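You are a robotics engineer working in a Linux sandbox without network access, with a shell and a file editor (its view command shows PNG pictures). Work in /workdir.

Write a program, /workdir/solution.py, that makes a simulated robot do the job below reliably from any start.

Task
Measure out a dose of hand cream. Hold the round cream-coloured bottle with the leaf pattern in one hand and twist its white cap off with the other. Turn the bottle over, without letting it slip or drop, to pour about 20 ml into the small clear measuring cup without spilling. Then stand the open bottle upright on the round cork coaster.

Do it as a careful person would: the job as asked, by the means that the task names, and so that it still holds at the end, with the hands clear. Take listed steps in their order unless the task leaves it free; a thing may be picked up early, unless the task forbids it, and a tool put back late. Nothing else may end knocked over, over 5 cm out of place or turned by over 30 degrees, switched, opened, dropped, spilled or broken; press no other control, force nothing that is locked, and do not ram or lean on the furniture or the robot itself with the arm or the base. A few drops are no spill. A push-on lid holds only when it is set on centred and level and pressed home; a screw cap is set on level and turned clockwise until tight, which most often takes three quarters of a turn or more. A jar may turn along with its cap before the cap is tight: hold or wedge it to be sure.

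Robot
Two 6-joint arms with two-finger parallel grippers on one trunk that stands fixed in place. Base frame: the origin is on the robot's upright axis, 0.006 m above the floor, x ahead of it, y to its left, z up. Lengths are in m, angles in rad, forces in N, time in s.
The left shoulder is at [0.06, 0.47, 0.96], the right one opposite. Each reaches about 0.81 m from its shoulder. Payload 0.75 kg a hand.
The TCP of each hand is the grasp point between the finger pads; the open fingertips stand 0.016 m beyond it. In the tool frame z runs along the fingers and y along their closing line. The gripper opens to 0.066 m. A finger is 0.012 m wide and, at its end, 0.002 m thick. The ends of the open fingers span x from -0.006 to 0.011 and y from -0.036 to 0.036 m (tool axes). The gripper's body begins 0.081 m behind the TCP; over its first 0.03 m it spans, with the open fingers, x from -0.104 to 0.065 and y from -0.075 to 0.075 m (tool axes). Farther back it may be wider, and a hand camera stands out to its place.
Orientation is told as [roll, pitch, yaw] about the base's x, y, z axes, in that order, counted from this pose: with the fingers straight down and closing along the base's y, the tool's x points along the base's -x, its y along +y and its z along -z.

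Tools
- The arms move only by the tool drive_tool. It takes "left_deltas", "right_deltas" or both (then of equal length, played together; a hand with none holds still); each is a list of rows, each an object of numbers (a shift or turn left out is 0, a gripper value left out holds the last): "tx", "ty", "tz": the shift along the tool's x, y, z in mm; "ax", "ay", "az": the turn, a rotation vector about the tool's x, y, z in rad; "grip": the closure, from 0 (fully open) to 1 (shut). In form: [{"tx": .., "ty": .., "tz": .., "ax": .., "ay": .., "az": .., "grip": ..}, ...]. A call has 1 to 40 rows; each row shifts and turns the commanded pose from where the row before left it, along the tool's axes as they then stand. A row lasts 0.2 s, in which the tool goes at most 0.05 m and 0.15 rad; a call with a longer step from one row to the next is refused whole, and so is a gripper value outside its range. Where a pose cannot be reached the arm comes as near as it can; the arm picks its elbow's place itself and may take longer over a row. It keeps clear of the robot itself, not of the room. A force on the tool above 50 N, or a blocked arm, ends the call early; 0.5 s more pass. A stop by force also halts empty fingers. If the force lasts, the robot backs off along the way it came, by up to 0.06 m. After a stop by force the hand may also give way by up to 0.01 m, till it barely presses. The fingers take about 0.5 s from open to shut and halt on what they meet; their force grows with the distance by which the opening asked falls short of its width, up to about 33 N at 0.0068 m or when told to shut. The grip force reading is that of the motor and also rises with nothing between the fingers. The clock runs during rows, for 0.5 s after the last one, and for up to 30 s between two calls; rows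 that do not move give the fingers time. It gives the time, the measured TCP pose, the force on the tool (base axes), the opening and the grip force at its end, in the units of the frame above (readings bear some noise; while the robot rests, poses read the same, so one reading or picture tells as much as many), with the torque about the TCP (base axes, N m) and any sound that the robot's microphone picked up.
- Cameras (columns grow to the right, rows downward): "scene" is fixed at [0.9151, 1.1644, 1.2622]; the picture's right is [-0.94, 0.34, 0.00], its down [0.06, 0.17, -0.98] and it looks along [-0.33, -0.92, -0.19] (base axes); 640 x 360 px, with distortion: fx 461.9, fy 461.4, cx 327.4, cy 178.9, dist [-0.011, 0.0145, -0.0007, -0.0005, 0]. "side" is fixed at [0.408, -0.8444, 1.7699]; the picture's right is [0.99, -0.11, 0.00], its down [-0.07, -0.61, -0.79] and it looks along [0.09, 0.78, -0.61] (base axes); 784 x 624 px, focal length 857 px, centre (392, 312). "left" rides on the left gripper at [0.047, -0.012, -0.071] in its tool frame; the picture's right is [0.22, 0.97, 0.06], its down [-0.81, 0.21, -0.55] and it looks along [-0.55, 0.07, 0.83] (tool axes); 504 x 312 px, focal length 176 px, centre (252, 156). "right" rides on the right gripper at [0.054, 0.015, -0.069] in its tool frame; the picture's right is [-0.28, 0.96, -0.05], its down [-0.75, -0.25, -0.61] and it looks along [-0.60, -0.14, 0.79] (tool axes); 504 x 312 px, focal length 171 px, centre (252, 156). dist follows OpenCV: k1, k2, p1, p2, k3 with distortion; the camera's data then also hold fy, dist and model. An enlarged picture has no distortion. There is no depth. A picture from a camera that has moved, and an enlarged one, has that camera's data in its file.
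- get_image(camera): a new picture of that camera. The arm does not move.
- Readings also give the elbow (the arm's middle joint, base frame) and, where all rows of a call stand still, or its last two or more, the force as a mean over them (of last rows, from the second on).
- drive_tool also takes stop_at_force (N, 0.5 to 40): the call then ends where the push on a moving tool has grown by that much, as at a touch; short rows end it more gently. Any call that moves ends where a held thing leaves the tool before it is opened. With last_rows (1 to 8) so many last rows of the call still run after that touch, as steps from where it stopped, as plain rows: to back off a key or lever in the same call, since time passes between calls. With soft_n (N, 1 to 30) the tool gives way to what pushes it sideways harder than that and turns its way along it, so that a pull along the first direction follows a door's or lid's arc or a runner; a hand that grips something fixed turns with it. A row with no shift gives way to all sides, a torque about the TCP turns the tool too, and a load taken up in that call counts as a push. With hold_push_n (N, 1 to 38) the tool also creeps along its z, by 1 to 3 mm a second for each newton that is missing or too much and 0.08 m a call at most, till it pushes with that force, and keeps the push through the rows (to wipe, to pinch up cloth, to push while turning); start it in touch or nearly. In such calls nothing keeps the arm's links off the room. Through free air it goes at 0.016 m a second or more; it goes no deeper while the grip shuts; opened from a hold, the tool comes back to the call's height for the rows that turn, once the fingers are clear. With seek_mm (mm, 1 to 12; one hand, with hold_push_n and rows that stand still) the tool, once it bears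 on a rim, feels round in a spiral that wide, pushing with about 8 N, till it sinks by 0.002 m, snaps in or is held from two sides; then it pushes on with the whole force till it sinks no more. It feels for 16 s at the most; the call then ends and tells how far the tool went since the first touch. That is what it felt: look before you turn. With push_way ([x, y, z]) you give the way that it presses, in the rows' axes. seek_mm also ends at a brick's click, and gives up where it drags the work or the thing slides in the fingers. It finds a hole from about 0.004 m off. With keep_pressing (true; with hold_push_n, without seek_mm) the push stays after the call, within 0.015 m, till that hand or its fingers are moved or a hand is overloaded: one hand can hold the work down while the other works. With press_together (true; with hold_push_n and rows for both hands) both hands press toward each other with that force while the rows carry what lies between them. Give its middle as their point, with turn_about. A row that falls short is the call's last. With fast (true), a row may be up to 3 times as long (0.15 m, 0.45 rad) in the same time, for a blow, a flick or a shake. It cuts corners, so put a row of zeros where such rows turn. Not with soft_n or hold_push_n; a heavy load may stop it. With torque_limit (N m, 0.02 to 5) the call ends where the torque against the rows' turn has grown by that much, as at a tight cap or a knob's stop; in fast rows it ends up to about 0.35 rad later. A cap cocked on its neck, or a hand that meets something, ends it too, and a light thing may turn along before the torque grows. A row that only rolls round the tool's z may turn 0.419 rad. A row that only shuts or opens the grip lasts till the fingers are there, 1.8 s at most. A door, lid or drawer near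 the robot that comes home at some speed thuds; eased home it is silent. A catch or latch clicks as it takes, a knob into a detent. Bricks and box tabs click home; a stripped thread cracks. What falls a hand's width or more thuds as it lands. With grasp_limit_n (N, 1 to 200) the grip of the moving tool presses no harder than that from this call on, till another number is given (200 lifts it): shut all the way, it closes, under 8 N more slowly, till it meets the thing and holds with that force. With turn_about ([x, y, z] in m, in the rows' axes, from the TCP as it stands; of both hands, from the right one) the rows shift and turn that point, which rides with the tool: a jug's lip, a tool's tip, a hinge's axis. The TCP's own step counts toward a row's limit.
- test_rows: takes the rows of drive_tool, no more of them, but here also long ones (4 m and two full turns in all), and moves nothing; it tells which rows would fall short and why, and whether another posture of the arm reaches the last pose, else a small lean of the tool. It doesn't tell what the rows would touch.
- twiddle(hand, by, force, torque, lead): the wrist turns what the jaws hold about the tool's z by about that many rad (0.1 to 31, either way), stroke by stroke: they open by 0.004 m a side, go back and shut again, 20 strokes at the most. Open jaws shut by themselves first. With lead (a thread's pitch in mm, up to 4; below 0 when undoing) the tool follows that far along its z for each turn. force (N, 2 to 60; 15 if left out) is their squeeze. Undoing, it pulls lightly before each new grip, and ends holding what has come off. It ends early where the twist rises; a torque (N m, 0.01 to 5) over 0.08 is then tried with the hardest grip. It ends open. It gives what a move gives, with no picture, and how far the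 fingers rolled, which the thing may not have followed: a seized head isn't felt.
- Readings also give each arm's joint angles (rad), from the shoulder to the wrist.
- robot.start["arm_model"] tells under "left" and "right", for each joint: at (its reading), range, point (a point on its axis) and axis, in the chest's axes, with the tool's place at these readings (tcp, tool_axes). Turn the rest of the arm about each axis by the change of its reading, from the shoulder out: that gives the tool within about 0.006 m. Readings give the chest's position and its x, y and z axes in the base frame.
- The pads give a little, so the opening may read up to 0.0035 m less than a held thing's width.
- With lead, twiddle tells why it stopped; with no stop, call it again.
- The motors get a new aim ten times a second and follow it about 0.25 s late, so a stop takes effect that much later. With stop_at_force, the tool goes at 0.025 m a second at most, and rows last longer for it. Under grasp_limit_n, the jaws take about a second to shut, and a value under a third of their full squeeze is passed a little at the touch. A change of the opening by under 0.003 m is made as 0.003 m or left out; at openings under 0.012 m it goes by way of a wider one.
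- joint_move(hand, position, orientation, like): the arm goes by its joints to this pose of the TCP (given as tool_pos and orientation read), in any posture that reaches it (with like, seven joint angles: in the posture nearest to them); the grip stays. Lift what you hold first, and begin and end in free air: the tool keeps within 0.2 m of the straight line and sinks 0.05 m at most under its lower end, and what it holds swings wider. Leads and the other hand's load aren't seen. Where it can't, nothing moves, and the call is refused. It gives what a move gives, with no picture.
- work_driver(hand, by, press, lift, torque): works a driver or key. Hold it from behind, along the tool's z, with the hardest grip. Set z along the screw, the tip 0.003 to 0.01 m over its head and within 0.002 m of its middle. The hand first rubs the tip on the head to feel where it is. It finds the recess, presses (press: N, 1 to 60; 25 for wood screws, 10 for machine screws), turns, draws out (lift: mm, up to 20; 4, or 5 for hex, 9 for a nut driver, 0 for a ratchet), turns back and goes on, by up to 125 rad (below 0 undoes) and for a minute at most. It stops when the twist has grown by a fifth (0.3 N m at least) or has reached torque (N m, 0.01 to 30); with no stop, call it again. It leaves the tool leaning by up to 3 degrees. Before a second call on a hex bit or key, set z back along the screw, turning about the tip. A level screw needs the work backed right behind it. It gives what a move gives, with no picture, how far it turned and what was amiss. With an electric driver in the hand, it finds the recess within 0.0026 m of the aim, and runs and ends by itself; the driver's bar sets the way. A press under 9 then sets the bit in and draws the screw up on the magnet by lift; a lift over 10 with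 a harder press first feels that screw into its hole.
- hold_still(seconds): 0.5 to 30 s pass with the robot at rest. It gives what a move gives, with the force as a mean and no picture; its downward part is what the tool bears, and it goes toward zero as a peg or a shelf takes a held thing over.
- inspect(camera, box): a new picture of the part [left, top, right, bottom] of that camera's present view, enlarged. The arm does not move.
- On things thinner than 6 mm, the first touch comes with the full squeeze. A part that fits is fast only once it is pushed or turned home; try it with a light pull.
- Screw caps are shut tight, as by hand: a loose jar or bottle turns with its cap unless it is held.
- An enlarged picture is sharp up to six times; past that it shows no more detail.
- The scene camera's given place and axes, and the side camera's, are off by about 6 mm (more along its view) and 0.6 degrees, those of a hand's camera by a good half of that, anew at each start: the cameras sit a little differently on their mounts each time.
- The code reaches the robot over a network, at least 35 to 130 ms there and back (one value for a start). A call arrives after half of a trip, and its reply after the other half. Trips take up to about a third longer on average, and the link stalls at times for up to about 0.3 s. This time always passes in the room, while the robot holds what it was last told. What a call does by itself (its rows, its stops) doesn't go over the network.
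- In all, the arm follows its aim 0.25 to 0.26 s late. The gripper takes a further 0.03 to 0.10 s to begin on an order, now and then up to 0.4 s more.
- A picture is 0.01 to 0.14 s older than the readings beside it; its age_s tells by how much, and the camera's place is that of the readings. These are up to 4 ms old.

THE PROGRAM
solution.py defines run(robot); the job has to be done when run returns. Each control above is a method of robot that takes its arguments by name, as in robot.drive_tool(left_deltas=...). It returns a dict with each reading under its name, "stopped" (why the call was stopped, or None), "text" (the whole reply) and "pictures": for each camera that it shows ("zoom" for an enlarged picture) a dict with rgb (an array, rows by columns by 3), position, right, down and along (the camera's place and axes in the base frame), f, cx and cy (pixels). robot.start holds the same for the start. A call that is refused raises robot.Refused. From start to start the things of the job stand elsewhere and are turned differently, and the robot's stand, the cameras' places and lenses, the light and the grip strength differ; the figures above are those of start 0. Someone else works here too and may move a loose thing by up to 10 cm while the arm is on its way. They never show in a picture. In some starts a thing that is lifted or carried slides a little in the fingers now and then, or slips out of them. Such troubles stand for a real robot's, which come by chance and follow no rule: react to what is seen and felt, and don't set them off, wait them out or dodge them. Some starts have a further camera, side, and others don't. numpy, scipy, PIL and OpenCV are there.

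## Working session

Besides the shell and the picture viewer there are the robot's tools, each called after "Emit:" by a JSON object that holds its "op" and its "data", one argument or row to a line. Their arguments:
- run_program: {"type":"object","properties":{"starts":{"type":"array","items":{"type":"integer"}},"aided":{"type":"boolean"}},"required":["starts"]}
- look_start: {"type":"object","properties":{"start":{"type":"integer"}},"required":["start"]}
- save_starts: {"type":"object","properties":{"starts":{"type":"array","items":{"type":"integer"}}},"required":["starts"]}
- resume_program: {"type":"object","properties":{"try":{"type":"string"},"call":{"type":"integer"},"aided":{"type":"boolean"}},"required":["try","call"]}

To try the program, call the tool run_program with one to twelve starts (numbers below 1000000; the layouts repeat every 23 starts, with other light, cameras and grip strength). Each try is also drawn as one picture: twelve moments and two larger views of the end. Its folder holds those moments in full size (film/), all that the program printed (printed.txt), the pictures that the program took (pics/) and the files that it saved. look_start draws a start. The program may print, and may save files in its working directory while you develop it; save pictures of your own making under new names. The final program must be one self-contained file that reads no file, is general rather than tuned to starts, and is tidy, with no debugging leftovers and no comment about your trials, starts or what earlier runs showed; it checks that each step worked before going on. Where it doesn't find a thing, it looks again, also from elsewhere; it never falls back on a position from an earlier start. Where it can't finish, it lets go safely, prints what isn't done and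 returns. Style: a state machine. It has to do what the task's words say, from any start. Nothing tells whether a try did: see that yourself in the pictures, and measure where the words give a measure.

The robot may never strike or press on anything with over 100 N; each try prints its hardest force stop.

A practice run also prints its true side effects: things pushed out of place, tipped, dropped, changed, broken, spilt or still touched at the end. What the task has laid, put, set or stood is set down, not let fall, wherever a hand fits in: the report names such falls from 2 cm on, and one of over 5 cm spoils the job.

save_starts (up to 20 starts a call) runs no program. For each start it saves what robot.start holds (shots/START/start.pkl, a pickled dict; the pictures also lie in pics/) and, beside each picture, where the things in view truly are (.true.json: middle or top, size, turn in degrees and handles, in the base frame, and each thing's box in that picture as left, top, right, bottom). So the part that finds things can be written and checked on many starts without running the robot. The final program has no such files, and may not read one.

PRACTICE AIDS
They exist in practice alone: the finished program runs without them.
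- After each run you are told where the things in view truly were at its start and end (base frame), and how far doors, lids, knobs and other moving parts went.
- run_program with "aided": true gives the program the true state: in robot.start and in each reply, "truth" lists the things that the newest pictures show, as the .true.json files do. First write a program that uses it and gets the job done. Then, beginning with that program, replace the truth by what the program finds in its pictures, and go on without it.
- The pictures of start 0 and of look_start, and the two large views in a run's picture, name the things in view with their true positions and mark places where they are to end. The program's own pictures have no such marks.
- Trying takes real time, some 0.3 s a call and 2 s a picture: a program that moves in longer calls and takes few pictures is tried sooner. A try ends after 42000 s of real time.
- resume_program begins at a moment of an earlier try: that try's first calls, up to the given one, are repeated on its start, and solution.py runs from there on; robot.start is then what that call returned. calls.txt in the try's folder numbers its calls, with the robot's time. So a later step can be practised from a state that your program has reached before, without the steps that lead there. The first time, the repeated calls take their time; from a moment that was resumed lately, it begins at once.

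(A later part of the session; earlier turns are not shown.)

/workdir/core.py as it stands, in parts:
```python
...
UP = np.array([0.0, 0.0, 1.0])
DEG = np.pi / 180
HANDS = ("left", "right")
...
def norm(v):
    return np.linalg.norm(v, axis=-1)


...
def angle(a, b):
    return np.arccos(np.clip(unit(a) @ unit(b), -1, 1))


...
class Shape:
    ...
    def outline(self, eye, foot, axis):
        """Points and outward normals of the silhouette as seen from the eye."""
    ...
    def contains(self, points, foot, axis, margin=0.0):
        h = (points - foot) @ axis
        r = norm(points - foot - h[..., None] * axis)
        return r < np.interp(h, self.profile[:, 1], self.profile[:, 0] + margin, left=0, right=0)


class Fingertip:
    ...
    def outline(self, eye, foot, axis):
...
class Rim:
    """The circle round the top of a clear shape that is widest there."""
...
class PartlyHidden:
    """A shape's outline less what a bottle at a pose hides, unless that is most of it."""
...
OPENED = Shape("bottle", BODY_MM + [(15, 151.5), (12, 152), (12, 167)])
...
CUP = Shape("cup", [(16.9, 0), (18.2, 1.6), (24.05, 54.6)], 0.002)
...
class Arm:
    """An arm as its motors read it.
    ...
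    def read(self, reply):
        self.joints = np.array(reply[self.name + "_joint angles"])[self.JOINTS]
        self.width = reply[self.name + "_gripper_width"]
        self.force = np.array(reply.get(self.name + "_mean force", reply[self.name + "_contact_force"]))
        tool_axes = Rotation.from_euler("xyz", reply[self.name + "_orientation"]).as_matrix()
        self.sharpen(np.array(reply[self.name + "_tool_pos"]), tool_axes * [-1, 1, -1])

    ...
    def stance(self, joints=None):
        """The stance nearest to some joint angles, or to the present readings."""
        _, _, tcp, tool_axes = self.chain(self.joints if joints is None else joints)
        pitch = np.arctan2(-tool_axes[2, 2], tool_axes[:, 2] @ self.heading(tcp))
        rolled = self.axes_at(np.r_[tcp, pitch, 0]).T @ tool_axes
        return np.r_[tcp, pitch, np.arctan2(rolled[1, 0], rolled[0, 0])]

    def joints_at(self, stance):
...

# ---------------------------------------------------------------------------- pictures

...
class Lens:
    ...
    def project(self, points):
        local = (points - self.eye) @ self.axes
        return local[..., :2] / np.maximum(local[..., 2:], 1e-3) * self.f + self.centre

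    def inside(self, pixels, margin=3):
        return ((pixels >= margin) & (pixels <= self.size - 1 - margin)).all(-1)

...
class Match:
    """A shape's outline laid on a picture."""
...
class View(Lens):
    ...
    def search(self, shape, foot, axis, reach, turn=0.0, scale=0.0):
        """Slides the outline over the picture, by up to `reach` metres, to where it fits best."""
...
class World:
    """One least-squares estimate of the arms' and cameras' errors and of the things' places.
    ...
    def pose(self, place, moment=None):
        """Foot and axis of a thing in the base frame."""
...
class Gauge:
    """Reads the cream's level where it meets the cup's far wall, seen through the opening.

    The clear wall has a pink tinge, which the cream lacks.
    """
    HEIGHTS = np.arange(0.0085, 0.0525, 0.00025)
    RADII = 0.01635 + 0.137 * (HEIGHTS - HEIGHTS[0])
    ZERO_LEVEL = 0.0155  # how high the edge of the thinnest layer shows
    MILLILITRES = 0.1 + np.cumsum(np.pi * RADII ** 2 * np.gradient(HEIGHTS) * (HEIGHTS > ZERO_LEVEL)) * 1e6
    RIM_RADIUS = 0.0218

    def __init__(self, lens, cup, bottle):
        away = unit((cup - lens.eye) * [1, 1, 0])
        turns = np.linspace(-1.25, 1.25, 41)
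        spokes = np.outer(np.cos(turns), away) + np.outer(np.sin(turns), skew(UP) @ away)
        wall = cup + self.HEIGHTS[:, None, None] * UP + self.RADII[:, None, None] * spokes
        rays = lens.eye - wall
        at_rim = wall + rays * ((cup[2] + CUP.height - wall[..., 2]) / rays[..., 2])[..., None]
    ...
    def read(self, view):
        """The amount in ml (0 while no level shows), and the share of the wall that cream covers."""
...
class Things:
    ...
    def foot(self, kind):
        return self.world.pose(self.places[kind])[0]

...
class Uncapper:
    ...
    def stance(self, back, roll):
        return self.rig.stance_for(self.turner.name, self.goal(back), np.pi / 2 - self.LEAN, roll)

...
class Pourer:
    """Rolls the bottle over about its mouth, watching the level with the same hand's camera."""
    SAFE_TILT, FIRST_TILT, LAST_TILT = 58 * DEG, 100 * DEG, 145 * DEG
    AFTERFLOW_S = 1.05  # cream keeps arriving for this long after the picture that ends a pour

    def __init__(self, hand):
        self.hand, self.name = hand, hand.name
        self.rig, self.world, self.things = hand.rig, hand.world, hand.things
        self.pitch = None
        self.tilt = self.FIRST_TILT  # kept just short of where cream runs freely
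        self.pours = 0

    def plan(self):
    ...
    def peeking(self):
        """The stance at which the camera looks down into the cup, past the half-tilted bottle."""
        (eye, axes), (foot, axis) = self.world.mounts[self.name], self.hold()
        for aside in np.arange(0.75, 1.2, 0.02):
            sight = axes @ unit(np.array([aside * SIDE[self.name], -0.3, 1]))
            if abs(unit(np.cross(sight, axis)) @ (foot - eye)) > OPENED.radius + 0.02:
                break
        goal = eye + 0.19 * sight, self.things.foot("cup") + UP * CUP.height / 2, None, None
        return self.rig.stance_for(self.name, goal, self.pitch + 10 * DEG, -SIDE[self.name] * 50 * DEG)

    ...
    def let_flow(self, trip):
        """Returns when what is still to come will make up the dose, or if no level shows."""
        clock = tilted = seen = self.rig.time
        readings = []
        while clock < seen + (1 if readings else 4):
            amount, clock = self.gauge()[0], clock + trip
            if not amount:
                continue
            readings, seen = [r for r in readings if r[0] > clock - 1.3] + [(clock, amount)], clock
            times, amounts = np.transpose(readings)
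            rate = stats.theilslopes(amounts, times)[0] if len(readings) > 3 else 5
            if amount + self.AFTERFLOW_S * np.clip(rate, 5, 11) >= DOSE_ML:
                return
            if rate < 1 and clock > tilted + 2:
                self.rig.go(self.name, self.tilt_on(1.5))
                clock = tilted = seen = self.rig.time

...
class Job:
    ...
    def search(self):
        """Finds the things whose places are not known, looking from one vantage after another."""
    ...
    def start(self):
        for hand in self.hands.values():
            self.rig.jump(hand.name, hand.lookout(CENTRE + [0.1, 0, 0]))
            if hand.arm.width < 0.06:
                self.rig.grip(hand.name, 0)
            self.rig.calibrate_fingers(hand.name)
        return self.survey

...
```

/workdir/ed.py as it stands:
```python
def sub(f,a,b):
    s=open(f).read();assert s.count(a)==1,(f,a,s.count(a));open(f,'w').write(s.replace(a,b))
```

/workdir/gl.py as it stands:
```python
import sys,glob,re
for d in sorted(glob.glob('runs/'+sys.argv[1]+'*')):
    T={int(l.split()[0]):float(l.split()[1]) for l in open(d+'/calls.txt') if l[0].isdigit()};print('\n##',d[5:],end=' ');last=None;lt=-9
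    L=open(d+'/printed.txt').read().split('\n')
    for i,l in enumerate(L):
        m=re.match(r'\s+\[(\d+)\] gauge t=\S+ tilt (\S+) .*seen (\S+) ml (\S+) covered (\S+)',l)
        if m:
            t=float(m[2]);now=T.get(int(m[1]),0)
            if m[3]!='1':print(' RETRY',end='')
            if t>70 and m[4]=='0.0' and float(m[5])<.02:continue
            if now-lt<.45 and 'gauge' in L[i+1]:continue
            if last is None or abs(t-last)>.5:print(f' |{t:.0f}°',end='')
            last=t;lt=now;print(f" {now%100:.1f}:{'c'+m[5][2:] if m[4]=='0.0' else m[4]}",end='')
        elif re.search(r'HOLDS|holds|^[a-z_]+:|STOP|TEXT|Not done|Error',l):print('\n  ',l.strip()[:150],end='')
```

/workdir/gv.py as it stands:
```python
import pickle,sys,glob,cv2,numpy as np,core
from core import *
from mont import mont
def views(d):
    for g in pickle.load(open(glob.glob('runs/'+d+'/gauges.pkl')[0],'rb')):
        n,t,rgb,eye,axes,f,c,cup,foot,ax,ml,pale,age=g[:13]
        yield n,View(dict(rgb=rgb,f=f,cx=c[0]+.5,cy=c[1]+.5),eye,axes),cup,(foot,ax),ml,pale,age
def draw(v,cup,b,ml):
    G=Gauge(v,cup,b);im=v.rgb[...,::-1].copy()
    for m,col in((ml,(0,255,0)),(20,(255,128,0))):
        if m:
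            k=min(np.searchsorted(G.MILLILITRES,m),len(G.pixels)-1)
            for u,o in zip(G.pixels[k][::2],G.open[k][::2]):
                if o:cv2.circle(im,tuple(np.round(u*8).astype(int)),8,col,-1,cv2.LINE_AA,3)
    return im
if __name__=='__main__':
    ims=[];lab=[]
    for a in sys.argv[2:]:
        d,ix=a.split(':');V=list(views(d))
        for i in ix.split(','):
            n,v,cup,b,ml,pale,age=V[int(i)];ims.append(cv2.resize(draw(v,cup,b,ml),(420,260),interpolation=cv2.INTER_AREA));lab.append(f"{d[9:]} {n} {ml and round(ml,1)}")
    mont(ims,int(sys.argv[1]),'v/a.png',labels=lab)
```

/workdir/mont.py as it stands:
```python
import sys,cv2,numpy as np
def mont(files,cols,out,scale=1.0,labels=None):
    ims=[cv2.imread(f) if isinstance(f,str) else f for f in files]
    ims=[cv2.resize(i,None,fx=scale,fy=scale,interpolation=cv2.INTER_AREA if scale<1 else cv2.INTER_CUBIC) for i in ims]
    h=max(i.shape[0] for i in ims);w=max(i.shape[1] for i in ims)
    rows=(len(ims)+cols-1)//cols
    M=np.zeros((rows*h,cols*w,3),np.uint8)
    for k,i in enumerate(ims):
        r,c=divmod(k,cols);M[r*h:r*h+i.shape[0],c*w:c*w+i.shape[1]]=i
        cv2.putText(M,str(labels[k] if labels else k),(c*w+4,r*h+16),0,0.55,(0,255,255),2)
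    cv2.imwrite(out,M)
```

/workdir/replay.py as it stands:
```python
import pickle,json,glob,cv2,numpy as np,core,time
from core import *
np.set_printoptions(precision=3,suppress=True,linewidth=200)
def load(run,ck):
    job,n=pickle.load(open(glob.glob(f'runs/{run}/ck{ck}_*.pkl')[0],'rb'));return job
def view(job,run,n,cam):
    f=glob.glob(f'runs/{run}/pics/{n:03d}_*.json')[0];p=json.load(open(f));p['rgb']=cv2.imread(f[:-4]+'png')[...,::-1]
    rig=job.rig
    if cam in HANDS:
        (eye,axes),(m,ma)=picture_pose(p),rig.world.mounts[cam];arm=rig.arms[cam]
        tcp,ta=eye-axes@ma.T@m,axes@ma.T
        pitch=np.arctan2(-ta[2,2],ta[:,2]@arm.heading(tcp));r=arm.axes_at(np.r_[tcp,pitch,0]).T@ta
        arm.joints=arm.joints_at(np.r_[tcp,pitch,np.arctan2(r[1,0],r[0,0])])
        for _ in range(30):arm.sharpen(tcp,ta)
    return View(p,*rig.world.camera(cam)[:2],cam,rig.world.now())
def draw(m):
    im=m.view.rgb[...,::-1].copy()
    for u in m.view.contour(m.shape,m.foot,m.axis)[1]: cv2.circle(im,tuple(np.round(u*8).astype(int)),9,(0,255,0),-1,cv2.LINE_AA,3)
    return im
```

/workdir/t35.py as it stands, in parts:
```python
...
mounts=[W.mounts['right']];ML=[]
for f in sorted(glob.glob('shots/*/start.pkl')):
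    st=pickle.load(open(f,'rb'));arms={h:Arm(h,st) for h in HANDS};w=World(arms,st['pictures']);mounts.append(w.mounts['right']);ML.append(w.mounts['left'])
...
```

Emit:
{"op": "run_program", "data": {
  "starts": [302,300,305,99,309,311,312,313],
  "aided": true
}}

```text
start 302: the program ran to its end; ended at 140 s after 115 calls; force stops 0; side effects: cream pump tipped; spilled 27 ml or g; cream pump is still touched; something was spilt; picture: runs/031_start302/film.png
truly, at the start (base frame, m): hand cream bottle middle [0.527, 0.127, 0.97], turned 58.0 degrees; measuring cup middle [0.628, -0.15, 0.913], turned -161.0 degrees; cork coaster middle [0.742, 0.139, 0.888], turned -1.0 degrees; lid middle [0.527, 0.127, 1.049], turned 58.0 degrees; radio volume knob middle [0.658, -0.605, 0.941], turned to 0.0 degrees (shut 0.0, open 270.0); table lamp middle [0.55, -0.789, 1.096], turned -96.0 degrees
truly, at the end (base frame, m): hand cream bottle middle [0.517, -0.008, 0.993], turned 42.0 degrees; measuring cup middle [0.628, -0.15, 0.913], turned -161.0 degrees; cork coaster middle [0.742, 0.139, 0.888], turned -1.0 degrees; lid middle [0.438, 0.163, 0.894], turned -124.0 degrees; third sideboard drawer middle [0.494, -0.334, 0.748], slid to 0.0 (shut 0.0, open 0.288)
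truly, parts that move: radio volume knob turns from 0 (shut) to 270 (open) degrees: 0 at the start, 0 to 0 on the way, 0 at the end; second sideboard drawer slides from 0 (shut) to 288 (open) mm: 0 at the start, 0 to 0 on the way, 0 at the end; first sideboard drawer slides from 0 (shut) to 288 (open) mm: 0 at the start, 0 to 0 on the way, 0 at the end; third sideboard drawer slides from 0 (shut) to 288 (open) mm: 0 at the start, 0 to 0 on the way, 0 at the end

start 300: the program ran to its end; ended at 138 s after 112 calls; force stops 0; side effects: cream pump tipped; spilled 30 ml or g; cream pump is still touched; something was spilt; picture: runs/031_start300/film.png
truly, at the start (base frame, m): hand cream bottle middle [0.473, -0.033, 0.962], turned -23.0 degrees; measuring cup middle [0.62, -0.16, 0.906], turned 147.0 degrees; cork coaster middle [0.703, 0.116, 0.88], turned 76.0 degrees; lid middle [0.473, -0.033, 1.041], turned -23.0 degrees
truly, at the end (base frame, m): hand cream bottle middle [0.517, -0.016, 0.984], turned -42.0 degrees; measuring cup middle [0.62, -0.16, 0.906], turned 147.0 degrees; cork coaster middle [0.703, 0.116, 0.88], turned 76.0 degrees; lid middle [0.442, 0.154, 0.886], turned 165.0 degrees; second sideboard drawer middle [0.524, 0.071, 0.74], slid to 0.0 (shut 0.0, open 0.288); third sideboard drawer middle [0.555, -0.353, 0.74], slid to 0.0 (shut 0.0, open 0.288)
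truly, parts that move: second sideboard drawer slides from 0 (shut) to 288 (open) mm: 0 at the start, 0 to 0 on the way, 0 at the end; third sideboard drawer slides from 0 (shut) to 288 (open) mm: 0 at the start, 0 to 0 on the way, 0 at the end; first sideboard drawer slides from 0 (shut) to 288 (open) mm: 0 at the start, 0 to 0 on the way, 0 at the end; lantern switch turns from -7 (shut) to 7 (open) degrees: -7 at the start, -7 to -7 on the way, -7 at the end

start 305: the program ran to its end; ended at 150 s after 116 calls; force stops 0; side effects: cream pump tipped; spilled 26 ml or g; cream pump is still touched; something was spilt; picture: runs/031_start305/film.png
truly, at the start (base frame, m): hand cream bottle middle [0.687, 0.153, 0.96], turned 66.0 degrees; measuring cup middle [0.526, 0.136, 0.904], turned 0.0 degrees; cork coaster middle [0.679, 0.286, 0.879], turned -49.0 degrees; ceiling fan dial middle [0.22, -0.784, 1.246], turned to 0.0 degrees (shut 0.0, open 120.0); table lamp switch middle [0.647, -0.527, 0.969], slid to -0.0 (shut 0.0, open 0.002); lid middle [0.687, 0.153, 1.04], turned 66.0 degrees
truly, at the end (base frame, m): hand cream bottle middle [0.413, 0.019, 0.991], turned 70.0 degrees; measuring cup middle [0.526, 0.136, 0.904], turned 0.0 degrees; cork coaster middle [0.679, 0.286, 0.879], turned -49.0 degrees; lid middle [0.465, -0.159, 0.884], turned -167.0 degrees; third sideboard drawer middle [0.571, -0.099, 0.739], slid to 0.0 (shut 0.0, open 0.288); second sideboard drawer middle [0.579, 0.326, 0.739], slid to 0.0 (shut 0.0, open 0.288)
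truly, parts that move: ceiling fan dial turns from 0 (shut) to 120 (open) degrees: 0 at the start, 0 to 0 on the way, 0 at the end; table lamp switch slides from 0 (shut) to 2 (open) mm: -0 at the start, -0 to -0 on the way, -0 at the end; second sideboard drawer slides from 0 (shut) to 288 (open) mm: 0 at the start, 0 to 0 on the way, 0 at the end; third sideboard drawer slides from 0 (shut) to 288 (open) mm: 0 at the start, 0 to 0 on the way, 0 at the end; radio volume knob turns from 0 (shut) to 270 (open) degrees: 0 at the start, 0 to 0 on the way, 0 at the end; radio tuning knob turns from 0 (shut) to 270 (open) degrees: 0 at the start, 0 to 0 on the way, 0 at the end; fourth sideboard drawer slides from 0 (shut) to 288 (open) mm: -0 at the start, -0 to -0 on the way, -0 at the end

start 99: the program ran to its end; ended at 146 s after 115 calls; force stops 0; side effects: cream pump tipped; spilled 26 ml or g; cream pump is still touched; something was spilt; picture: runs/031_start99/film.png
truly, at the start (base frame, m): hand cream bottle middle [0.434, -0.044, 0.96], turned 22.0 degrees; measuring cup middle [0.741, -0.199, 0.903], turned 148.0 degrees; cork coaster middle [0.545, 0.021, 0.878], turned 15.0 degrees; lid middle [0.434, -0.044, 1.039], turned 22.0 degrees; rechargeable lantern middle [0.422, 0.555, 0.991], turned -72.0 degrees; lantern switch middle [0.375, 0.541, 0.911], turned to -7.0 degrees (shut -7.0, open 7.0); lantern dock middle [0.598, 0.501, 0.886], turned -84.0 degrees
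truly, at the end (base frame, m): hand cream bottle middle [0.647, -0.029, 0.974], turned 12.0 degrees; measuring cup middle [0.741, -0.199, 0.903], turned 148.0 degrees; cork coaster middle [0.545, 0.021, 0.878], turned 15.0 degrees; second sideboard drawer middle [0.539, 0.085, 0.738], slid to 0.0 (shut 0.0, open 0.288); lid middle [0.442, 0.157, 0.884], turned -156.0 degrees; third sideboard drawer middle [0.582, -0.338, 0.738], slid to 0.0 (shut 0.0, open 0.288)
truly, parts that move: lantern switch turns from -7 (shut) to 7 (open) degrees: -7 at the start, -7 to -7 on the way, -7 at the end; second sideboard drawer slides from 0 (shut) to 288 (open) mm: 0 at the start, 0 to 0 on the way, 0 at the end; third sideboard drawer slides from 0 (shut) to 288 (open) mm: 0 at the start, 0 to 0 on the way, 0 at the end; first sideboard drawer slides from 0 (shut) to 288 (open) mm: 0 at the start, 0 to 0 on the way, 0 at the end; radio volume knob turns from 0 (shut) to 270 (open) degrees: 0 at the start, 0 to 0 on the way, 0 at the end; radio tuning knob turns from 0 (shut) to 270 (open) degrees: 0 at the start, 0 to 0 on the way, 0 at the end

start 309: the program ran to its end; ended at 168 s after 218 calls; force stops 0; side effects: none; picture: runs/031_start309/film.png
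truly, at the start (base frame, m): hand cream bottle middle [0.613, -0.099, 0.955], turned 132.0 degrees; measuring cup middle [0.58, -0.368, 0.898], turned -69.0 degrees; cork coaster middle [0.521, 0.116, 0.873], turned 141.0 degrees; rechargeable lantern middle [0.523, 0.533, 0.986], turned -131.0 degrees; lantern switch middle [0.486, 0.565, 0.906], turned to -7.0 degrees (shut -7.0, open 7.0); lid middle [0.613, -0.099, 1.034], turned 132.0 degrees
truly, at the end (base frame, m): hand cream bottle middle [0.52, 0.118, 0.959], turned 150.0 degrees; measuring cup middle [0.58, -0.368, 0.898], turned -69.0 degrees; cork coaster middle [0.522, 0.117, 0.873], turned 141.0 degrees; lid middle [0.456, 0.22, 0.879], turned -25.0 degrees
truly, parts that move: lantern switch turns from -7 (shut) to 7 (open) degrees: -7 at the start, -7 to -7 on the way, -7 at the end; second sideboard drawer slides from 0 (shut) to 288 (open) mm: 0 at the start, 0 to 0 on the way, 0 at the end; third sideboard drawer slides from 0 (shut) to 288 (open) mm: 0 at the start, 0 to 0 on the way, 0 at the end; first sideboard drawer slides from 0 (shut) to 288 (open) mm: 0 at the start, 0 to 0 on the way, 0 at the end; radio volume knob turns from 0 (shut) to 270 (open) degrees: 0 at the start, 0 to 0 on the way, 0 at the end; radio tuning knob turns from 0 (shut) to 270 (open) degrees: 0 at the start, 0 to 0 on the way, 0 at the end

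start 311: the program ran to its end; ended at 177 s after 181 calls; force stops 0; side effects: none; picture: runs/031_start311/film.png
truly, at the start (base frame, m): hand cream bottle middle [0.504, 0.0, 0.966], turned -103.0 degrees; measuring cup middle [0.627, -0.029, 0.91], turned 42.0 degrees; cork coaster middle [0.582, 0.266, 0.884], turned 153.0 degrees; lid middle [0.504, 0.0, 1.045], turned -103.0 degrees
truly, at the end (base frame, m): hand cream bottle middle [0.585, 0.266, 0.971], turned -77.0 degrees; measuring cup middle [0.627, -0.029, 0.91], turned 42.0 degrees; cork coaster middle [0.584, 0.265, 0.884], turned 153.0 degrees; lid middle [0.437, -0.163, 0.89], turned 44.0 degrees
truly, parts that move: second sideboard drawer slides from 0 (shut) to 288 (open) mm: 0 at the start, 0 to 0 on the way, 0 at the end; third sideboard drawer slides from 0 (shut) to 288 (open) mm: 0 at the start, 0 to 0 on the way, 0 at the end; lantern switch turns from -7 (shut) to 7 (open) degrees: -7 at the start, -7 to -7 on the way, -7 at the end; first sideboard drawer slides from 0 (shut) to 288 (open) mm: 0 at the start, 0 to 0 on the way, 0 at the end

start 312: the program ran to its end; ended at 206 s after 249 calls; force stops 0; side effects: none; picture: runs/031_start312/film.png
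truly, at the start (base frame, m): hand cream bottle middle [0.631, -0.007, 0.966], turned -112.0 degrees; measuring cup middle [0.567, -0.21, 0.909], turned -36.0 degrees; cork coaster middle [0.718, 0.139, 0.884], turned 89.0 degrees; lid middle [0.631, -0.007, 1.045], turned -112.0 degrees
truly, at the end (base frame, m): hand cream bottle middle [0.719, 0.141, 0.97], turned -90.0 degrees; measuring cup middle [0.567, -0.21, 0.909], turned -36.0 degrees; cork coaster middle [0.72, 0.139, 0.884], turned 90.0 degrees; lid middle [0.439, 0.159, 0.89], turned 79.0 degrees
truly, parts that move: second sideboard drawer slides from 0 (shut) to 288 (open) mm: 0 at the start, 0 to 0 on the way, 0 at the end; third sideboard drawer slides from 0 (shut) to 288 (open) mm: 0 at the start, 0 to 0 on the way, 0 at the end; lantern switch turns from -7 (shut) to 7 (open) degrees: -7 at the start, -7 to -7 on the way, -7 at the end; first sideboard drawer slides from 0 (shut) to 288 (open) mm: 0 at the start, 0 to 0 on the way, 0 at the end; radio volume knob turns from 0 (shut) to 270 (open) degrees: 0 at the start, 0 to 0 on the way, 0 at the end

start 313: the program ran to its end; ended at 198 s after 222 calls; force stops 0; side effects: none; picture: runs/031_start313/film.png
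truly, at the start (base frame, m): hand cream bottle middle [0.444, 0.052, 0.967], turned 113.0 degrees; measuring cup middle [0.569, -0.252, 0.911], turned 91.0 degrees; cork coaster middle [0.674, 0.059, 0.886], turned -161.0 degrees; lid middle [0.444, 0.052, 1.047], turned 113.0 degrees
truly, at the end (base frame, m): hand cream bottle middle [0.676, 0.058, 0.972], turned 122.0 degrees; measuring cup middle [0.569, -0.252, 0.911], turned 91.0 degrees; cork coaster middle [0.675, 0.058, 0.886], turned -161.0 degrees; lid middle [0.461, 0.157, 0.891], turned -72.0 degrees; rechargeable lantern middle [0.493, 0.58, 0.998], turned -53.0 degrees; lantern switch middle [0.454, 0.55, 0.919], turned to -7.0 degrees (shut -7.0, open 7.0)
truly, parts that move: lantern switch turns from -7 (shut) to 7 (open) degrees: -7 at the start, -7 to -7 on the way, -7 at the end; second sideboard drawer slides from 0 (shut) to 288 (open) mm: 0 at the start, 0 to 0 on the way, 0 at the end; first sideboard drawer slides from 0 (shut) to 288 (open) mm: 0 at the start, 0 to 0 on the way, 0 at the end; third sideboard drawer slides from 0 (shut) to 288 (open) mm: 0 at the start, 0 to 0 on the way, 0 at the end; radio volume knob turns from 0 (shut) to 270 (open) degrees: 0 at the start, 0 to 0 on the way, 0 at the end; radio tuning knob turns from 0 (shut) to 270 (open) degrees: 0 at the start, 0 to 0 on the way, 0 at the end
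```

```bash
cd /workdir && python3 gl.py 031 | cut -c1-260 | grep -A1 "start3[01][9123]" | grep -v "^--"; python3 - <<'EOF'
import glob,cv2
from mont import mont
ims=[];lab=[]
for s in(302,300,305,99):
    F=sorted(glob.glob(f'runs/030_start{s}/pics/*.png'));i=cv2.imread(F[-1]);ims.append(cv2.resize(i[10:250,140:360],None,fx=1.9,fy=1.9,interpolation=cv2.INTER_CUBIC));lab.append(str(s))
mont(ims,4,'v/a.png',labels=lab)
EOF
```

```text
## 031_start302  |48° 21.9:c01
## 031_start305  |44° 31.3:c00
## 031_start309  |55° 20.2:c00 |118° 39.2:c05 39.7:c12 40.2:3.4 40.7:6.0 41.2:7.7 41.7:10.7 42.2:11.9 42.7:13.1 43.1:14.8 |55° 46.6:19.0
   The cup holds 19.0 ml.
## 031_start311  |50° 22.3:c00 |101° 26.4:c02 |116° 41.8:c24 42.3:6.6 42.5:8.9 |50° 46.2:17.5 |96° 50.4:16.4 |51° 55.7:21.4
   The cup holds 21.4 ml.
## 031_start312  |50° 28.3:c00 |112° 42.6:c20 43.1:1.4 43.6:3.5 44.1:6.1 44.6:8.5 45.1:10.1 45.6:12.4 46.1:13.8 46.5:15.3 |52° 50.0:20.4
   The cup holds 20.4 ml.
## 031_start313  |52° 21.2:c00 |116° 39.7:c06 40.2:c06 40.7:0.2 41.2:2.9 41.7:6.9 42.3:10.5 42.8:12.4 42.9:13.8 |51° 46.8:23.4
   The cup holds 23.4 ml.
```

View /workdir/v/a.png

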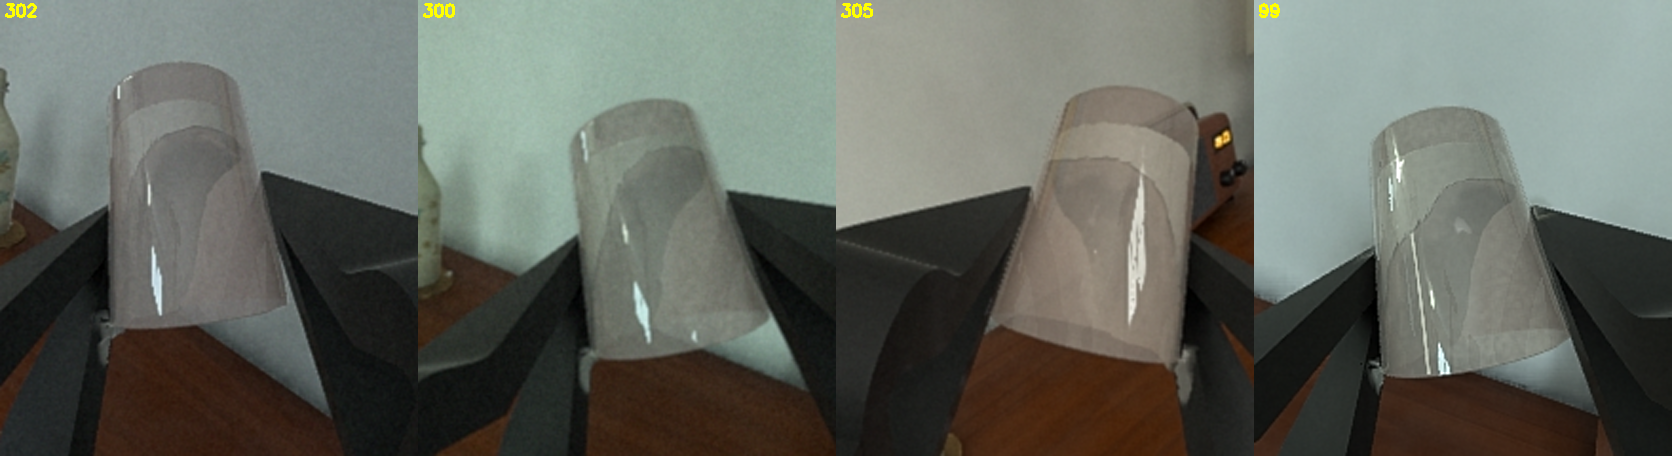

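```bash
cd /workdir && cat > /tmp/e.py <<'EOF'
from ed import sub
sub('src/f_gauge.py','''    RADII = 0.01635 + 0.137 * (HEIGHTS - HEIGHTS[0])
    ZERO_LEVEL = 0.0155  # how high the edge of the thinnest layer shows
    MILLILITRES = 0.1 + np.cumsum(np.pi * RADII ** 2 * np.gradient(HEIGHTS) * (HEIGHTS > ZERO_LEVEL)) * 1e6
''','''    RADII = 0.01635 + 0.137 * (HEIGHTS - HEIGHTS[0])  # of the cream's rounded edge, just inside the wall
    MILLILITRES = np.cumsum(np.pi * (RADII + 0.0006) ** 2 * np.gradient(HEIGHTS)) * 1e6
''')
EOF
python3 -c "exec(open('/tmp/e.py').read())"; cat src/[a-k]_*.py > core.py
cat > t41.py <<'EOF'
from replay import *
from gv import views
S={}
for d in sorted(glob.glob('runs/02[6-9]*/gauges.pkl')+glob.glob('runs/03*/gauges.pkl')):
    r=d[5:-11];T={int(l.split()[0]):float(l.split()[1]) for l in open(f'runs/{r}/calls.txt') if l[0].isdigit()};L=[]
    V=list(views(r));k=[i for i,x in enumerate(V) if angle(x[3][1],UP)<1.2]
    if len(k)<2 or k[1]-k[0]<5:continue
    for n,v,cup,b,ml,_,age in V[k[0]+1:k[1]+1]:
        L.append((n,T[n],Gauge(v,cup,b).read(v)[0] if ml else 0,age or 0))
    S[r]=np.array(L)
pickle.dump(S,open('series.pkl','wb'));print(len(S))
EOF
python3 t41.py; cat > t42.py <<'EOF'
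import pickle,numpy as np
from scipy import stats
S=pickle.load(open('series.pkl','rb'))
for r,L in S.items():
    fin=L[-1,2];L=L[:-1];L=L[L[:,2]>0]
    if len(L)<3 or not fin:continue
    t,a=L[:,1]-L[0,1],L[:,2];w=t>t[-1]-1.0
    print(r[:3],r[9:].rjust(3),'dt %.2f'%np.median(np.diff(t[::2])/2),' '.join('%4.1f'%np.interp(x,t,a) for x in np.arange(0,min(t[-1],2.6),.25)).ljust(55),'stop %.1f rate %.1f after %.1f'%(a[-1],stats.theilslopes(a[w],t[w])[0],fin-a[-1]))
EOF
python3 t42.py
```

```text
33
026 233 dt 0.10  6.6  8.3 10.2 12.3 13.6 14.8 16.3                      stop 17.0 rate 5.5 after 6.6
026 234 dt 0.15  4.8  7.5  8.5 10.8 12.0 13.4 14.6                      stop 15.9 rate 5.4 after 5.5
026 245 dt 0.15  2.8  5.9  7.4  9.2 10.8 12.0 12.9 14.0 15.4 16.7 17.0  stop 19.6 rate 2.8 after 5.1
026 247 dt 0.15  7.8  8.4 10.6 11.7 13.5 14.5 16.1                      stop 16.8 rate 5.6 after 5.3
026 251 dt 0.20  7.5  9.0 10.3 11.9 13.1 14.2 15.2 16.3                 stop 17.3 rate 4.0 after 5.9
026 252 dt 0.10  3.4  6.9  8.6  9.7 11.0 12.5                           stop 13.6 rate 5.5 after 5.2
026   7 dt 0.10  3.0  4.9  6.8  8.5  8.7 10.4 11.1 12.0 13.0 14.2 15.2  stop 34.6 rate 1.4 after 4.9
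027 240 dt 0.12  8.4 10.4 12.1 13.1 14.7 15.9                           stop 17.1 rate 5.0 after 5.3
027 241 dt 0.15  6.2  8.8 10.7 12.4 13.5                                stop 14.6 rate 6.5 after 7.2
027 242 dt 0.10  3.1  7.0  9.3 10.5 12.2 12.7 13.9 15.3 16.3            stop 17.0 rate 5.2 after 5.3
027 250 dt 0.15  3.0  5.3  7.3  9.5 10.7 12.9 13.7                      stop 14.7 rate 6.3 after 7.3
028 233 dt 0.10  2.3  9.7 12.7 16.1                                     stop 17.3 rate 14.1 after 12.2
028 299 dt 0.15  6.3  8.2 10.1 12.0 14.0 15.1 16.0 17.2 18.0 19.5 20.2  stop 23.0 rate 4.1 after 5.8
028 300 dt 0.10  3.8  7.9 11.0 13.4 14.8 16.2 18.2 19.7                 stop 21.6 rate 6.9 after 7.8
028 301 dt 0.20  2.2  3.0  6.8  8.1  9.0 10.2 11.4 12.1 13.4 14.2 15.4  stop 23.0 rate 3.0 after 7.5
028 302 dt 0.10  6.1  9.9 11.9 14.9 17.5 18.8                           stop 20.1 rate 8.6 after 8.4
028 305 dt 0.15  2.3  5.4  8.4 10.8 12.4 14.0 16.0 17.1 17.9 19.7 20.8  stop 23.5 rate 4.7 after 5.7
028   7 dt 0.10  8.5 12.3 14.3 15.9 17.5 19.9                           stop 20.9 rate 7.7 after 8.1
029 122 dt 0.10  3.9  5.7  7.7  9.4 10.3 12.3 13.1 14.3 16.1 16.7 17.4  stop 21.8 rate 4.7 after 4.4
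029 168 dt 0.15  8.8  9.5 10.9 12.6 13.1 14.2 15.2 15.9 17.1 17.6 18.4  stop 22.3 rate 3.2 after 5.9
029 304 dt 0.10  4.0  5.8  8.1 10.1 11.5 12.9 14.0 15.7 16.6 18.1 19.9  stop 22.3 rate 3.1 after 7.6
029  99 dt 0.15  3.7  7.2  8.8 11.4 13.7 14.6 16.9 18.6 20.6            stop 20.9 rate 7.8 after 6.6
030 145 dt 0.10  5.5  7.9 11.1 12.2 13.3 14.4 15.7 15.8 17.5 18.6 19.6  stop 22.5 rate 3.8 after 6.2
030 307 dt 0.17  5.1  6.4  7.6  8.7 10.5 11.3 12.1 13.1 14.5 15.3 15.8  stop 22.8 rate 1.9 after 6.1
030 308 dt 0.10  3.1  6.4  8.9 10.7 12.0 13.2 14.9 16.7 18.2 19.6 20.3  stop 21.2 rate 5.0 after 5.7
030 310 dt 0.15  4.1  5.6  7.7  9.3 10.5 11.8 13.3 14.7 16.1 17.2 18.5  stop 22.4 rate 4.3 after 8.4
031 309 dt 0.08  5.6  7.9 10.2 11.4 13.0 14.2 15.8 16.6 17.9 18.5 19.5  stop 22.3 rate 3.3 after 4.5
031 311 dt 0.10  7.7 10.5 13.7                                          stop 16.1 rate 12.2 after 9.2
031 312 dt 0.05  5.0  6.0  8.2  8.6 10.6 11.8 13.2 14.3 15.8 16.9 16.8  stop 22.9 rate 3.1 after 5.4
031 313 dt 0.10  5.0  7.3  9.7 12.2 13.9 15.6 17.4 18.8 19.8            stop 21.2 rate 5.4 after 10.3
```

```bash
cd /workdir && cat > t43.py <<'EOF'
import pickle,numpy as np
from scipy import stats
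S=pickle.load(open('series.pkl','rb'));D=[];X=[]
for r,L in S.items():
    fin=L[-1,2];L=L[:-1];L=L[L[:,2]>0]
    if len(L)<3 or not fin:continue
    t,a=L[:,1]-L[0,1],L[:,2];t=np.linspace(0,t[-1],len(t))*.5+t*.5;w=(t>t[-1]-1.3)&(a>7);rate=stats.theilslopes(a[w],t[w])[0];D.append((r,t,a,rate));X.append((rate,fin-a[-1]))
X=np.array(X);p=np.polyfit(*X.T,1);print('after =',p,'sd',np.std(X[:,1]-np.polyval(p,X[:,0])))
def sim(rule):
    out=[]
    for r,t,a,rate in D:
        for i in range(len(t)):
            if rule(t[:i+1],a[:i+1]):break
        T=t[i]+p[0];out.append((np.interp(T,t,a) if T<t[-1] else a[-1]+rate*(T-t[-1]))+p[1])
    out=np.array(out);return 'mean %.1f sd %.2f min %.1f max %.1f'%(out.mean(),out.std(),out.min(),out.max())
def old(t,a):
    w=t>t[-1]-1.3;rate=stats.theilslopes(a[w],t[w])[0] if w.sum()>3 else 5
    return a[-1]+1.05*np.clip(rate,5,11)>=20
print('old',sim(old))
for K,Dl,n,hi in((3.3,.55,3,14),(3,.55,2,14),(2.8,.55,2,14),(3,.5,2,14),(3,.5,2,16),(3.3,.45,2,16)):
    def new(t,a):
        w=t>t[-1]-1.0;rate=stats.theilslopes(a[w],t[w])[0] if w.sum()>n else 5
        return a[-1]+K+Dl*np.clip(rate,2,hi)>=20
    print(K,Dl,n,hi,sim(new))
EOF
python3 t43.py
```

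```text
after = [0.5010662  3.90030937] sd 1.194043687833078
old mean 19.4 sd 1.70 min 15.9 max 22.1
3.3 0.55 3 14 mean 19.8 sd 1.07 min 17.2 max 22.1
3 0.55 2 14 mean 20.1 sd 0.94 min 17.7 max 21.2
2.8 0.55 2 14 mean 20.3 sd 0.89 min 18.1 max 21.2
3 0.5 2 14 mean 20.5 sd 0.85 min 18.7 max 22.1
3 0.5 2 16 mean 20.5 sd 0.91 min 18.1 max 22.1
3.3 0.45 2 16 mean 20.5 sd 0.82 min 18.7 max 22.1
```

```bash
cd /workdir && cat > /tmp/e.py <<'EOF'
from ed import sub
sub('src/j_pour.py','''    AFTERFLOW_S = 1.05  # cream keeps arriving for this long after the picture that ends a pour
''','''    # What still arrives after the picture that ends a pour: the neck's content, and some more flow.
    AFTERFLOW_ML, AFTERFLOW_S = 3.7, 0.45
''')
sub('src/j_pour.py','r[0] > clock - 1.3]','r[0] > clock - 1.1]')
sub('src/j_pour.py','if len(readings) > 3 else 5','if len(readings) > 2 else 5')
sub('src/j_pour.py','amount + self.AFTERFLOW_S * np.clip(rate, 5, 11) >=','amount + self.AFTERFLOW_ML + self.AFTERFLOW_S * np.clip(rate, 2, 16) >=')
EOF
python3 -c "exec(open('/tmp/e.py').read())"; cat src/[a-k]_*.py > core.py; grep -n "AFTERFLOW" core.py
cat > t39.py <<'EOF'
from replay import *
from gv import views
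from mont import mont
import sys
ims=[]
for a in sys.argv[1:]:
  d,ix=a.split(':');V=list(views(d))
  for i in ix.split(','):
    n,v,cup,b,*_=V[int(i)];sh=PartlyHidden(Rim(CUP),OPENED,b);m=Match(v,sh,cup,UP)
    G=Gauge(v,cup,b);im=draw(m);ml=G.read(v)[0];k=np.searchsorted(G.MILLILITRES,ml)
    for u,o in zip(G.pixels[k],G.open[k]):
        if o:cv2.circle(im,tuple(u.round().astype(int)),1,(255,0,0),-1)
    print(n,cup*1e3,ml);ims.append(im)
mont(ims,3,'v/a.png')
EOF
python3 t39.py 030_start99:1,2 031_start313:-1
```

```text
1309:    AFTERFLOW_ML, AFTERFLOW_S = 3.7, 0.45
1448:            if amount + self.AFTERFLOW_ML + self.AFTERFLOW_S * np.clip(rate, 2, 16) >= DOSE_ML:
116 [ 746.307 -200.148  877.162] 25.729349678073493
119 [ 745.97  -200.034  877.45 ] 27.564498260445855
182 [ 571.161 -248.38   885.899] 31.532742632642456
```

View /workdir/v/a.png

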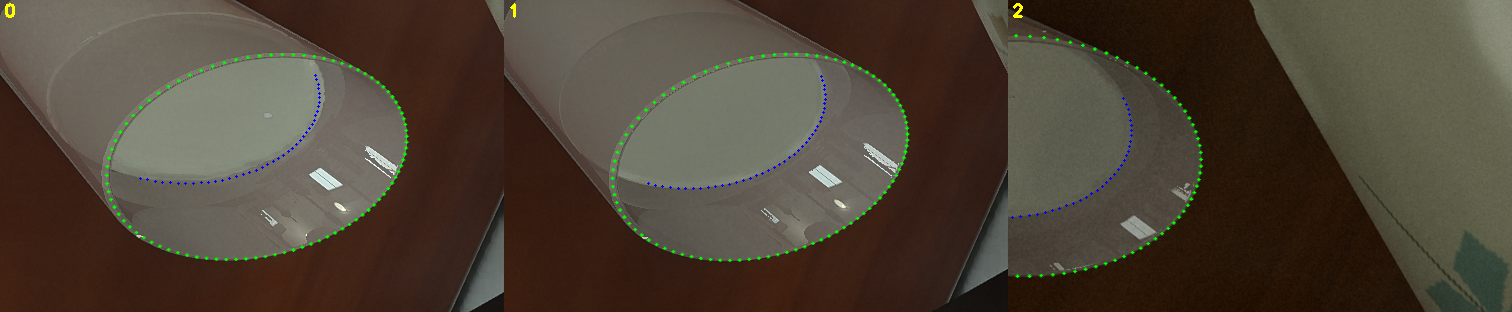

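```bash
cd /workdir && cat > t40.py <<'EOF'
from replay import *
import sys
job=load('029_start145',209);rig=job.rig;W=rig.world;P=job.pourers['right']
j2=pickle.load(open(glob.glob('runs/031_start313/ck*_pour.pkl')[0],'rb'))[0];p=j2.rig.pictures['right'];print('313',p['f'],p['cx'],p['cy'],j2.rig.world.mounts['right'][0],j2.rig.world.mounts['right'][1][:,2],'145 f',rig.pictures['right']['f'])
cup=job.things.foot('cup');mounts=[(j2.rig.world.mounts['right'],p)];Mi=np.diag([1,-1,1])
for f in sorted(glob.glob('shots/*/start.pkl')):
    st=pickle.load(open(f,'rb'));arms={h:Arm(h,st) for h in HANDS};w=World(arms,st['pictures']);mounts.append((w.mounts['right'],st['pictures']['right']))
    e,a=w.mounts['left'];mounts.append(((Mi@e,Mi@a*[-1,1,1]),st['pictures']['left']))
print('f',np.percentile([m[1]['f'] for m in mounts],[0,10,50,90,100]),{m[1]['rgb'].shape for m in mounts})
def put(m,st):
    W.mounts['right'],rig.pictures['right']=m;s=st();rig.arms['right'].joints=rig.arms['right'].joints_at(s)
    lens=rig.lens('right');b=W.pose(job.things.places['bottle'])[:2];return lens,b,Gauge(lens,cup,b)
def peek(m):
    lens,b,G=put(m,P.peeking);k=np.searchsorted(G.MILLILITRES,[10,20])
    pts=Rim(CUP).outline(lens.eye,cup,UP)[0];hid=OPENED.contains(np.linspace(pts,lens.eye,60),*b).any(0);full=CUP.outline(lens.eye,cup,UP)[0]
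    return G.open[k[0]].sum(),G.open[k[1]].sum(),100*hid.mean(),100*lens.inside(lens.project(pts)).mean(),100*lens.inside(lens.project(full)).mean()
def pour(m,t):
    lens,b,G=put(m,lambda:P.stance(t*DEG));k=np.searchsorted(G.MILLILITRES,[8,11,14]);i=lens.inside(lens.project(PartlyHidden(Rim(CUP),OPENED,b).outline(lens.eye,cup,UP)[0]))
    return *[(G.open[j-5]&G.open[j+5]).sum() for j in k],i.sum(),100*i.mean(),G.open.sum()
def show(t,R):R=np.array(R);print(t,'313',R[0].round(),'min',R.min(0).round(),'5%',np.percentile(R,5,0).round(),'med',np.median(R,0).round(),'max',R.max(0).round())
print('cols10 cols20 hidden% rim-in% cup-in%');show('peek',[peek(m) for m in mounts])
print('cols8 11 14 rim n, %')
for pitch in(10,15,19):P.pitch=pitch*DEG;show(pitch,[pour(m,t) for t in(110,119) for m in mounts])
EOF
python3 t40.py
```

```text
313 206.0 252.0 156.0 [ 0.052  0.017 -0.069] [-0.501 -0.174  0.848] 145 f 173.3
f [165.   169.08 185.   205.12 209.5 ] {(312, 504, 3)}
cols10 cols20 hidden% rim-in% cup-in%
peek 313 [36. 39.  0. 73. 57.] min [15. 28.  0. 68. 51.] 5% [21. 33.  0. 73. 57.] med [ 33.  41.   0. 100.  89.] max [ 41.  41.   0. 100. 100.]
cols8 11 14 rim n, %
10 313 [  16.   18.   20.   31.   43. 3136.] min [  16.   18.   20.   27.   39. 3136.] 5% [  21.   25.   27.   44.   58. 4360.] med [  29.   31.   35.   77.  100. 6118.] max [  39.   41.   41.   90.  100. 6994.]
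15 313 [  24.   25.   21.   29.   45. 3197.] min [  24.   21.   19.   20.   34. 2990.] 5% [  27.   30.   30.   38.   59. 4623.] med [  33.   35.   37.   66.  100. 5881.] max [  41.   41.   41.   90.  100. 6908.]
19 313 [  22.   20.   20.   25.   45. 3090.] min [  19.   18.   18.   17.   33. 2385.] 5% [  26.   26.   26.   36.   64. 4244.] med [  33.   33.   32.   58.  100. 5218.] max [  41.   41.   41.   74.  100. 6542.]
```

```bash
cd /workdir && for c in "0.014 0.19 -0.3" "0.014 0.21 -0.3" "0.016 0.2 -0.15" "0.016 0.2 0.0"; do set -- $c; sed "s/OPENED.radius + 0.02:/OPENED.radius + $1:/; s/eye + 0.19 \* sight/eye + $2 * sight/; s/SIDE\[self.name\], -0.3, 1/SIDE[self.name], $3, 1/" <(cat src/[a-k]_*.py) > core.py; echo $c; sed '$d' t40.py > /tmp/t40.py; PYTHONPATH=. python3 /tmp/t40.py | grep "^peek"; done; cat src/[a-k]_*.py > core.py
```

```text
0.014 0.19 -0.3
0.014 0.21 -0.3
0.016 0.2 -0.15
0.016 0.2 0.0Traceback (most recent call last):
  File "/tmp/t40.py", line 1, in <module>
    from replay import *
  File "/workdir/replay.py", line 1, in <module>
    import pickle,json,glob,cv2,numpy as np,core,time
ModuleNotFoundError: No module named 'cv2'
Traceback (most recent call last):
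  File "/tmp/t40.py", line 1, in <module>
    from replay import *
  File "/workdir/replay.py", line 1, in <module>
    import pickle,json,glob,cv2,numpy as np,core,time
ModuleNotFoundError: No module named 'cv2'
Traceback (most recent call last):
  File "/tmp/t40.py", line 1, in <module>
    from replay import *
  File "/workdir/replay.py", line 1, in <module>
    import pickle,json,glob,cv2,numpy as np,core,time
ModuleNotFoundError: No module named 'cv2'
Traceback (most recent call last):
  File "/tmp/t40.py", line 1, in <module>
    from replay import *
  File "/workdir/replay.py", line 1, in <module>
    import pickle,json,glob,cv2,numpy as np,core,time
ModuleNotFoundError: No module named 'cv2'
```

```bash
cd /workdir && sed '$d' t40.py > t44.py; for c in "0.014 0.19 -0.3" "0.014 0.21 -0.3" "0.016 0.2 -0.15" "0.016 0.2 0.0"; do set -- $c; cat src/[a-k]_*.py | sed "s/OPENED.radius + 0.02:/OPENED.radius + $1:/; s/eye + 0.19 \* sight/eye + $2 * sight/; s/SIDE\[self.name\], -0.3, 1/SIDE[self.name], $3, 1/" > core.py; echo $c; python3 -B t44.py | grep "^peek"; rm -rf __pycache__/core*; done; cat src/[a-k]_*.py > core.py
```

```text
0.014 0.19 -0.3
peek 313 [ 41.  41.   0. 100.  75.] min [  0.  27.   0. 100.  72.] 5% [ 11.  30.   0. 100.  78.] med [ 27.  37.   0. 100. 100.] max [ 41.  41.   0. 100. 100.]
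0.014 0.21 -0.3
peek 313 [ 41.  41.   0. 100.  79.] min [  0.  27.   0. 100.  75.] 5% [ 12.  30.   0. 100.  82.] med [ 27.  37.   0. 100. 100.] max [ 41.  41.   0. 100. 100.]
0.016 0.2 -0.15
peek 313 [ 35.  41.   0. 100.  87.] min [  0.  11.   0. 100.  80.] 5% [  0.  19.   0. 100.  90.] med [ 15.  31.   0. 100. 100.] max [ 35.  41.   0. 100. 100.]
0.016 0.2 0.0
peek 313 [ 21.  35.   0. 100. 100.] min [  0.   0.   0. 100. 100.] 5% [  0.   0.   0. 100. 100.] med [  0.  19.   0. 100. 100.] max [ 21.  35.   0. 100. 100.]
```

```bash
cd /workdir && for c in "0.014 0.2 -0.42 50" "0.014 0.2 -0.36 57" "0.014 0.2 -0.3 58"; do set -- $c; cat src/[a-k]_*.py | sed "s/OPENED.radius + 0.02:/OPENED.radius + $1:/; s/eye + 0.19 \* sight/eye + $2 * sight/; s/SIDE\[self.name\], -0.3, 1/SIDE[self.name], $3, 1/; s/-SIDE\[self.name\] \* 50 \* DEG/-SIDE[self.name] * $4 * DEG/" > core.py; echo $c; python3 -B t44.py | grep "^peek"; rm -rf __pycache__/core*; done; cat src/[a-k]_*.py > core.py
```

```text
0.014 0.2 -0.42 50
peek 313 [40. 41.  0. 77. 60.] min [21. 35.  0. 76. 59.] 5% [25. 37.  0. 96. 66.] med [ 35.  41.   0. 100. 100.] max [ 41.  41.   0. 100. 100.]
0.014 0.2 -0.36 57
peek 313 [41. 41.  0. 90. 70.] min [27. 37.  0. 88. 66.] 5% [ 31.  39.   0. 100.  73.] med [ 39.  41.   0. 100. 100.] max [ 41.  41.   0. 100. 100.]
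0.014 0.2 -0.3 58
peek 313 [ 41.  41.   0. 100.  78.] min [ 25.  35.   0. 100.  75.] 5% [ 27.  37.   0. 100.  81.] med [ 37.  41.   0. 100. 100.] max [ 41.  41.   0. 100. 100.]
```

```bash
cd /workdir && sed -i 's/OPENED.radius + 0.02:/OPENED.radius + 0.014:/; s/eye + 0.19 \* sight/eye + 0.2 * sight/; s/-SIDE\[self.name\] \* 50 \* DEG/-SIDE[self.name] * 58 * DEG/' src/j_pour.py && cat src/[a-k]_*.py > core.py; python3 - <<'EOF'
import glob,re,numpy as np
out=[]
for d in sorted(glob.glob('runs/0[123]*/printed.txt')):
    L=open(d).read().split('\n');held=None
    for i,l in enumerate(L):
        m=re.search(r'grip (\w+) (\S+) -> (\S+)',l)
        if not m:continue
        def tool(js):
            for j in js:
                k=re.search(r'bottle .*in tool \[(.*)\]',L[j])
                if k:return np.array(k[1].split(),float)
        if m[2]=='1' and float(m[3])>.045:held=(m[1],tool([i+1]),float(m[3]))
        elif held and m[1]==held[0] and m[2]=='0':
            e=tool([i-1,i-2])
            if e is not None and held[1] is not None:out.append((np.linalg.norm(e-held[1]),d[5:-12],(e-held[1]).round(1),held[2]))
            held=None
out.sort(key=lambda x:-x[0]);print(len(out),out[:5]);print('widths',np.percentile([o[3] for o in out],[0,50,100]))
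EOF
for d in runs/02[3-9]* runs/03*; do ls $d/pics/*side.png >/dev/null 2>&1 || echo -n "$d "; done | sed 's/runs\///g'
```

```text
64 [(np.float64(5.557877292636102), '019_start19', array([1.6, 4.8, 2.3]), 0.0533), (np.float64(4.378355855797928), '026_start245', array([-1.1,  4. , -1.4]), 0.0555), (np.float64(3.8910152916687446), '030_start308', array([-2.7,  2.8, -0.1]), 0.0536), (np.float64(3.419064199455751), '019_start16', array([ 1.2, -3.1, -0.8]), 0.0566), (np.float64(3.37934904974316), '026_start240', array([1.1, 1.1, 3. ]), 0.0533)]
widths [0.0531 0.0558 0.0574]
```

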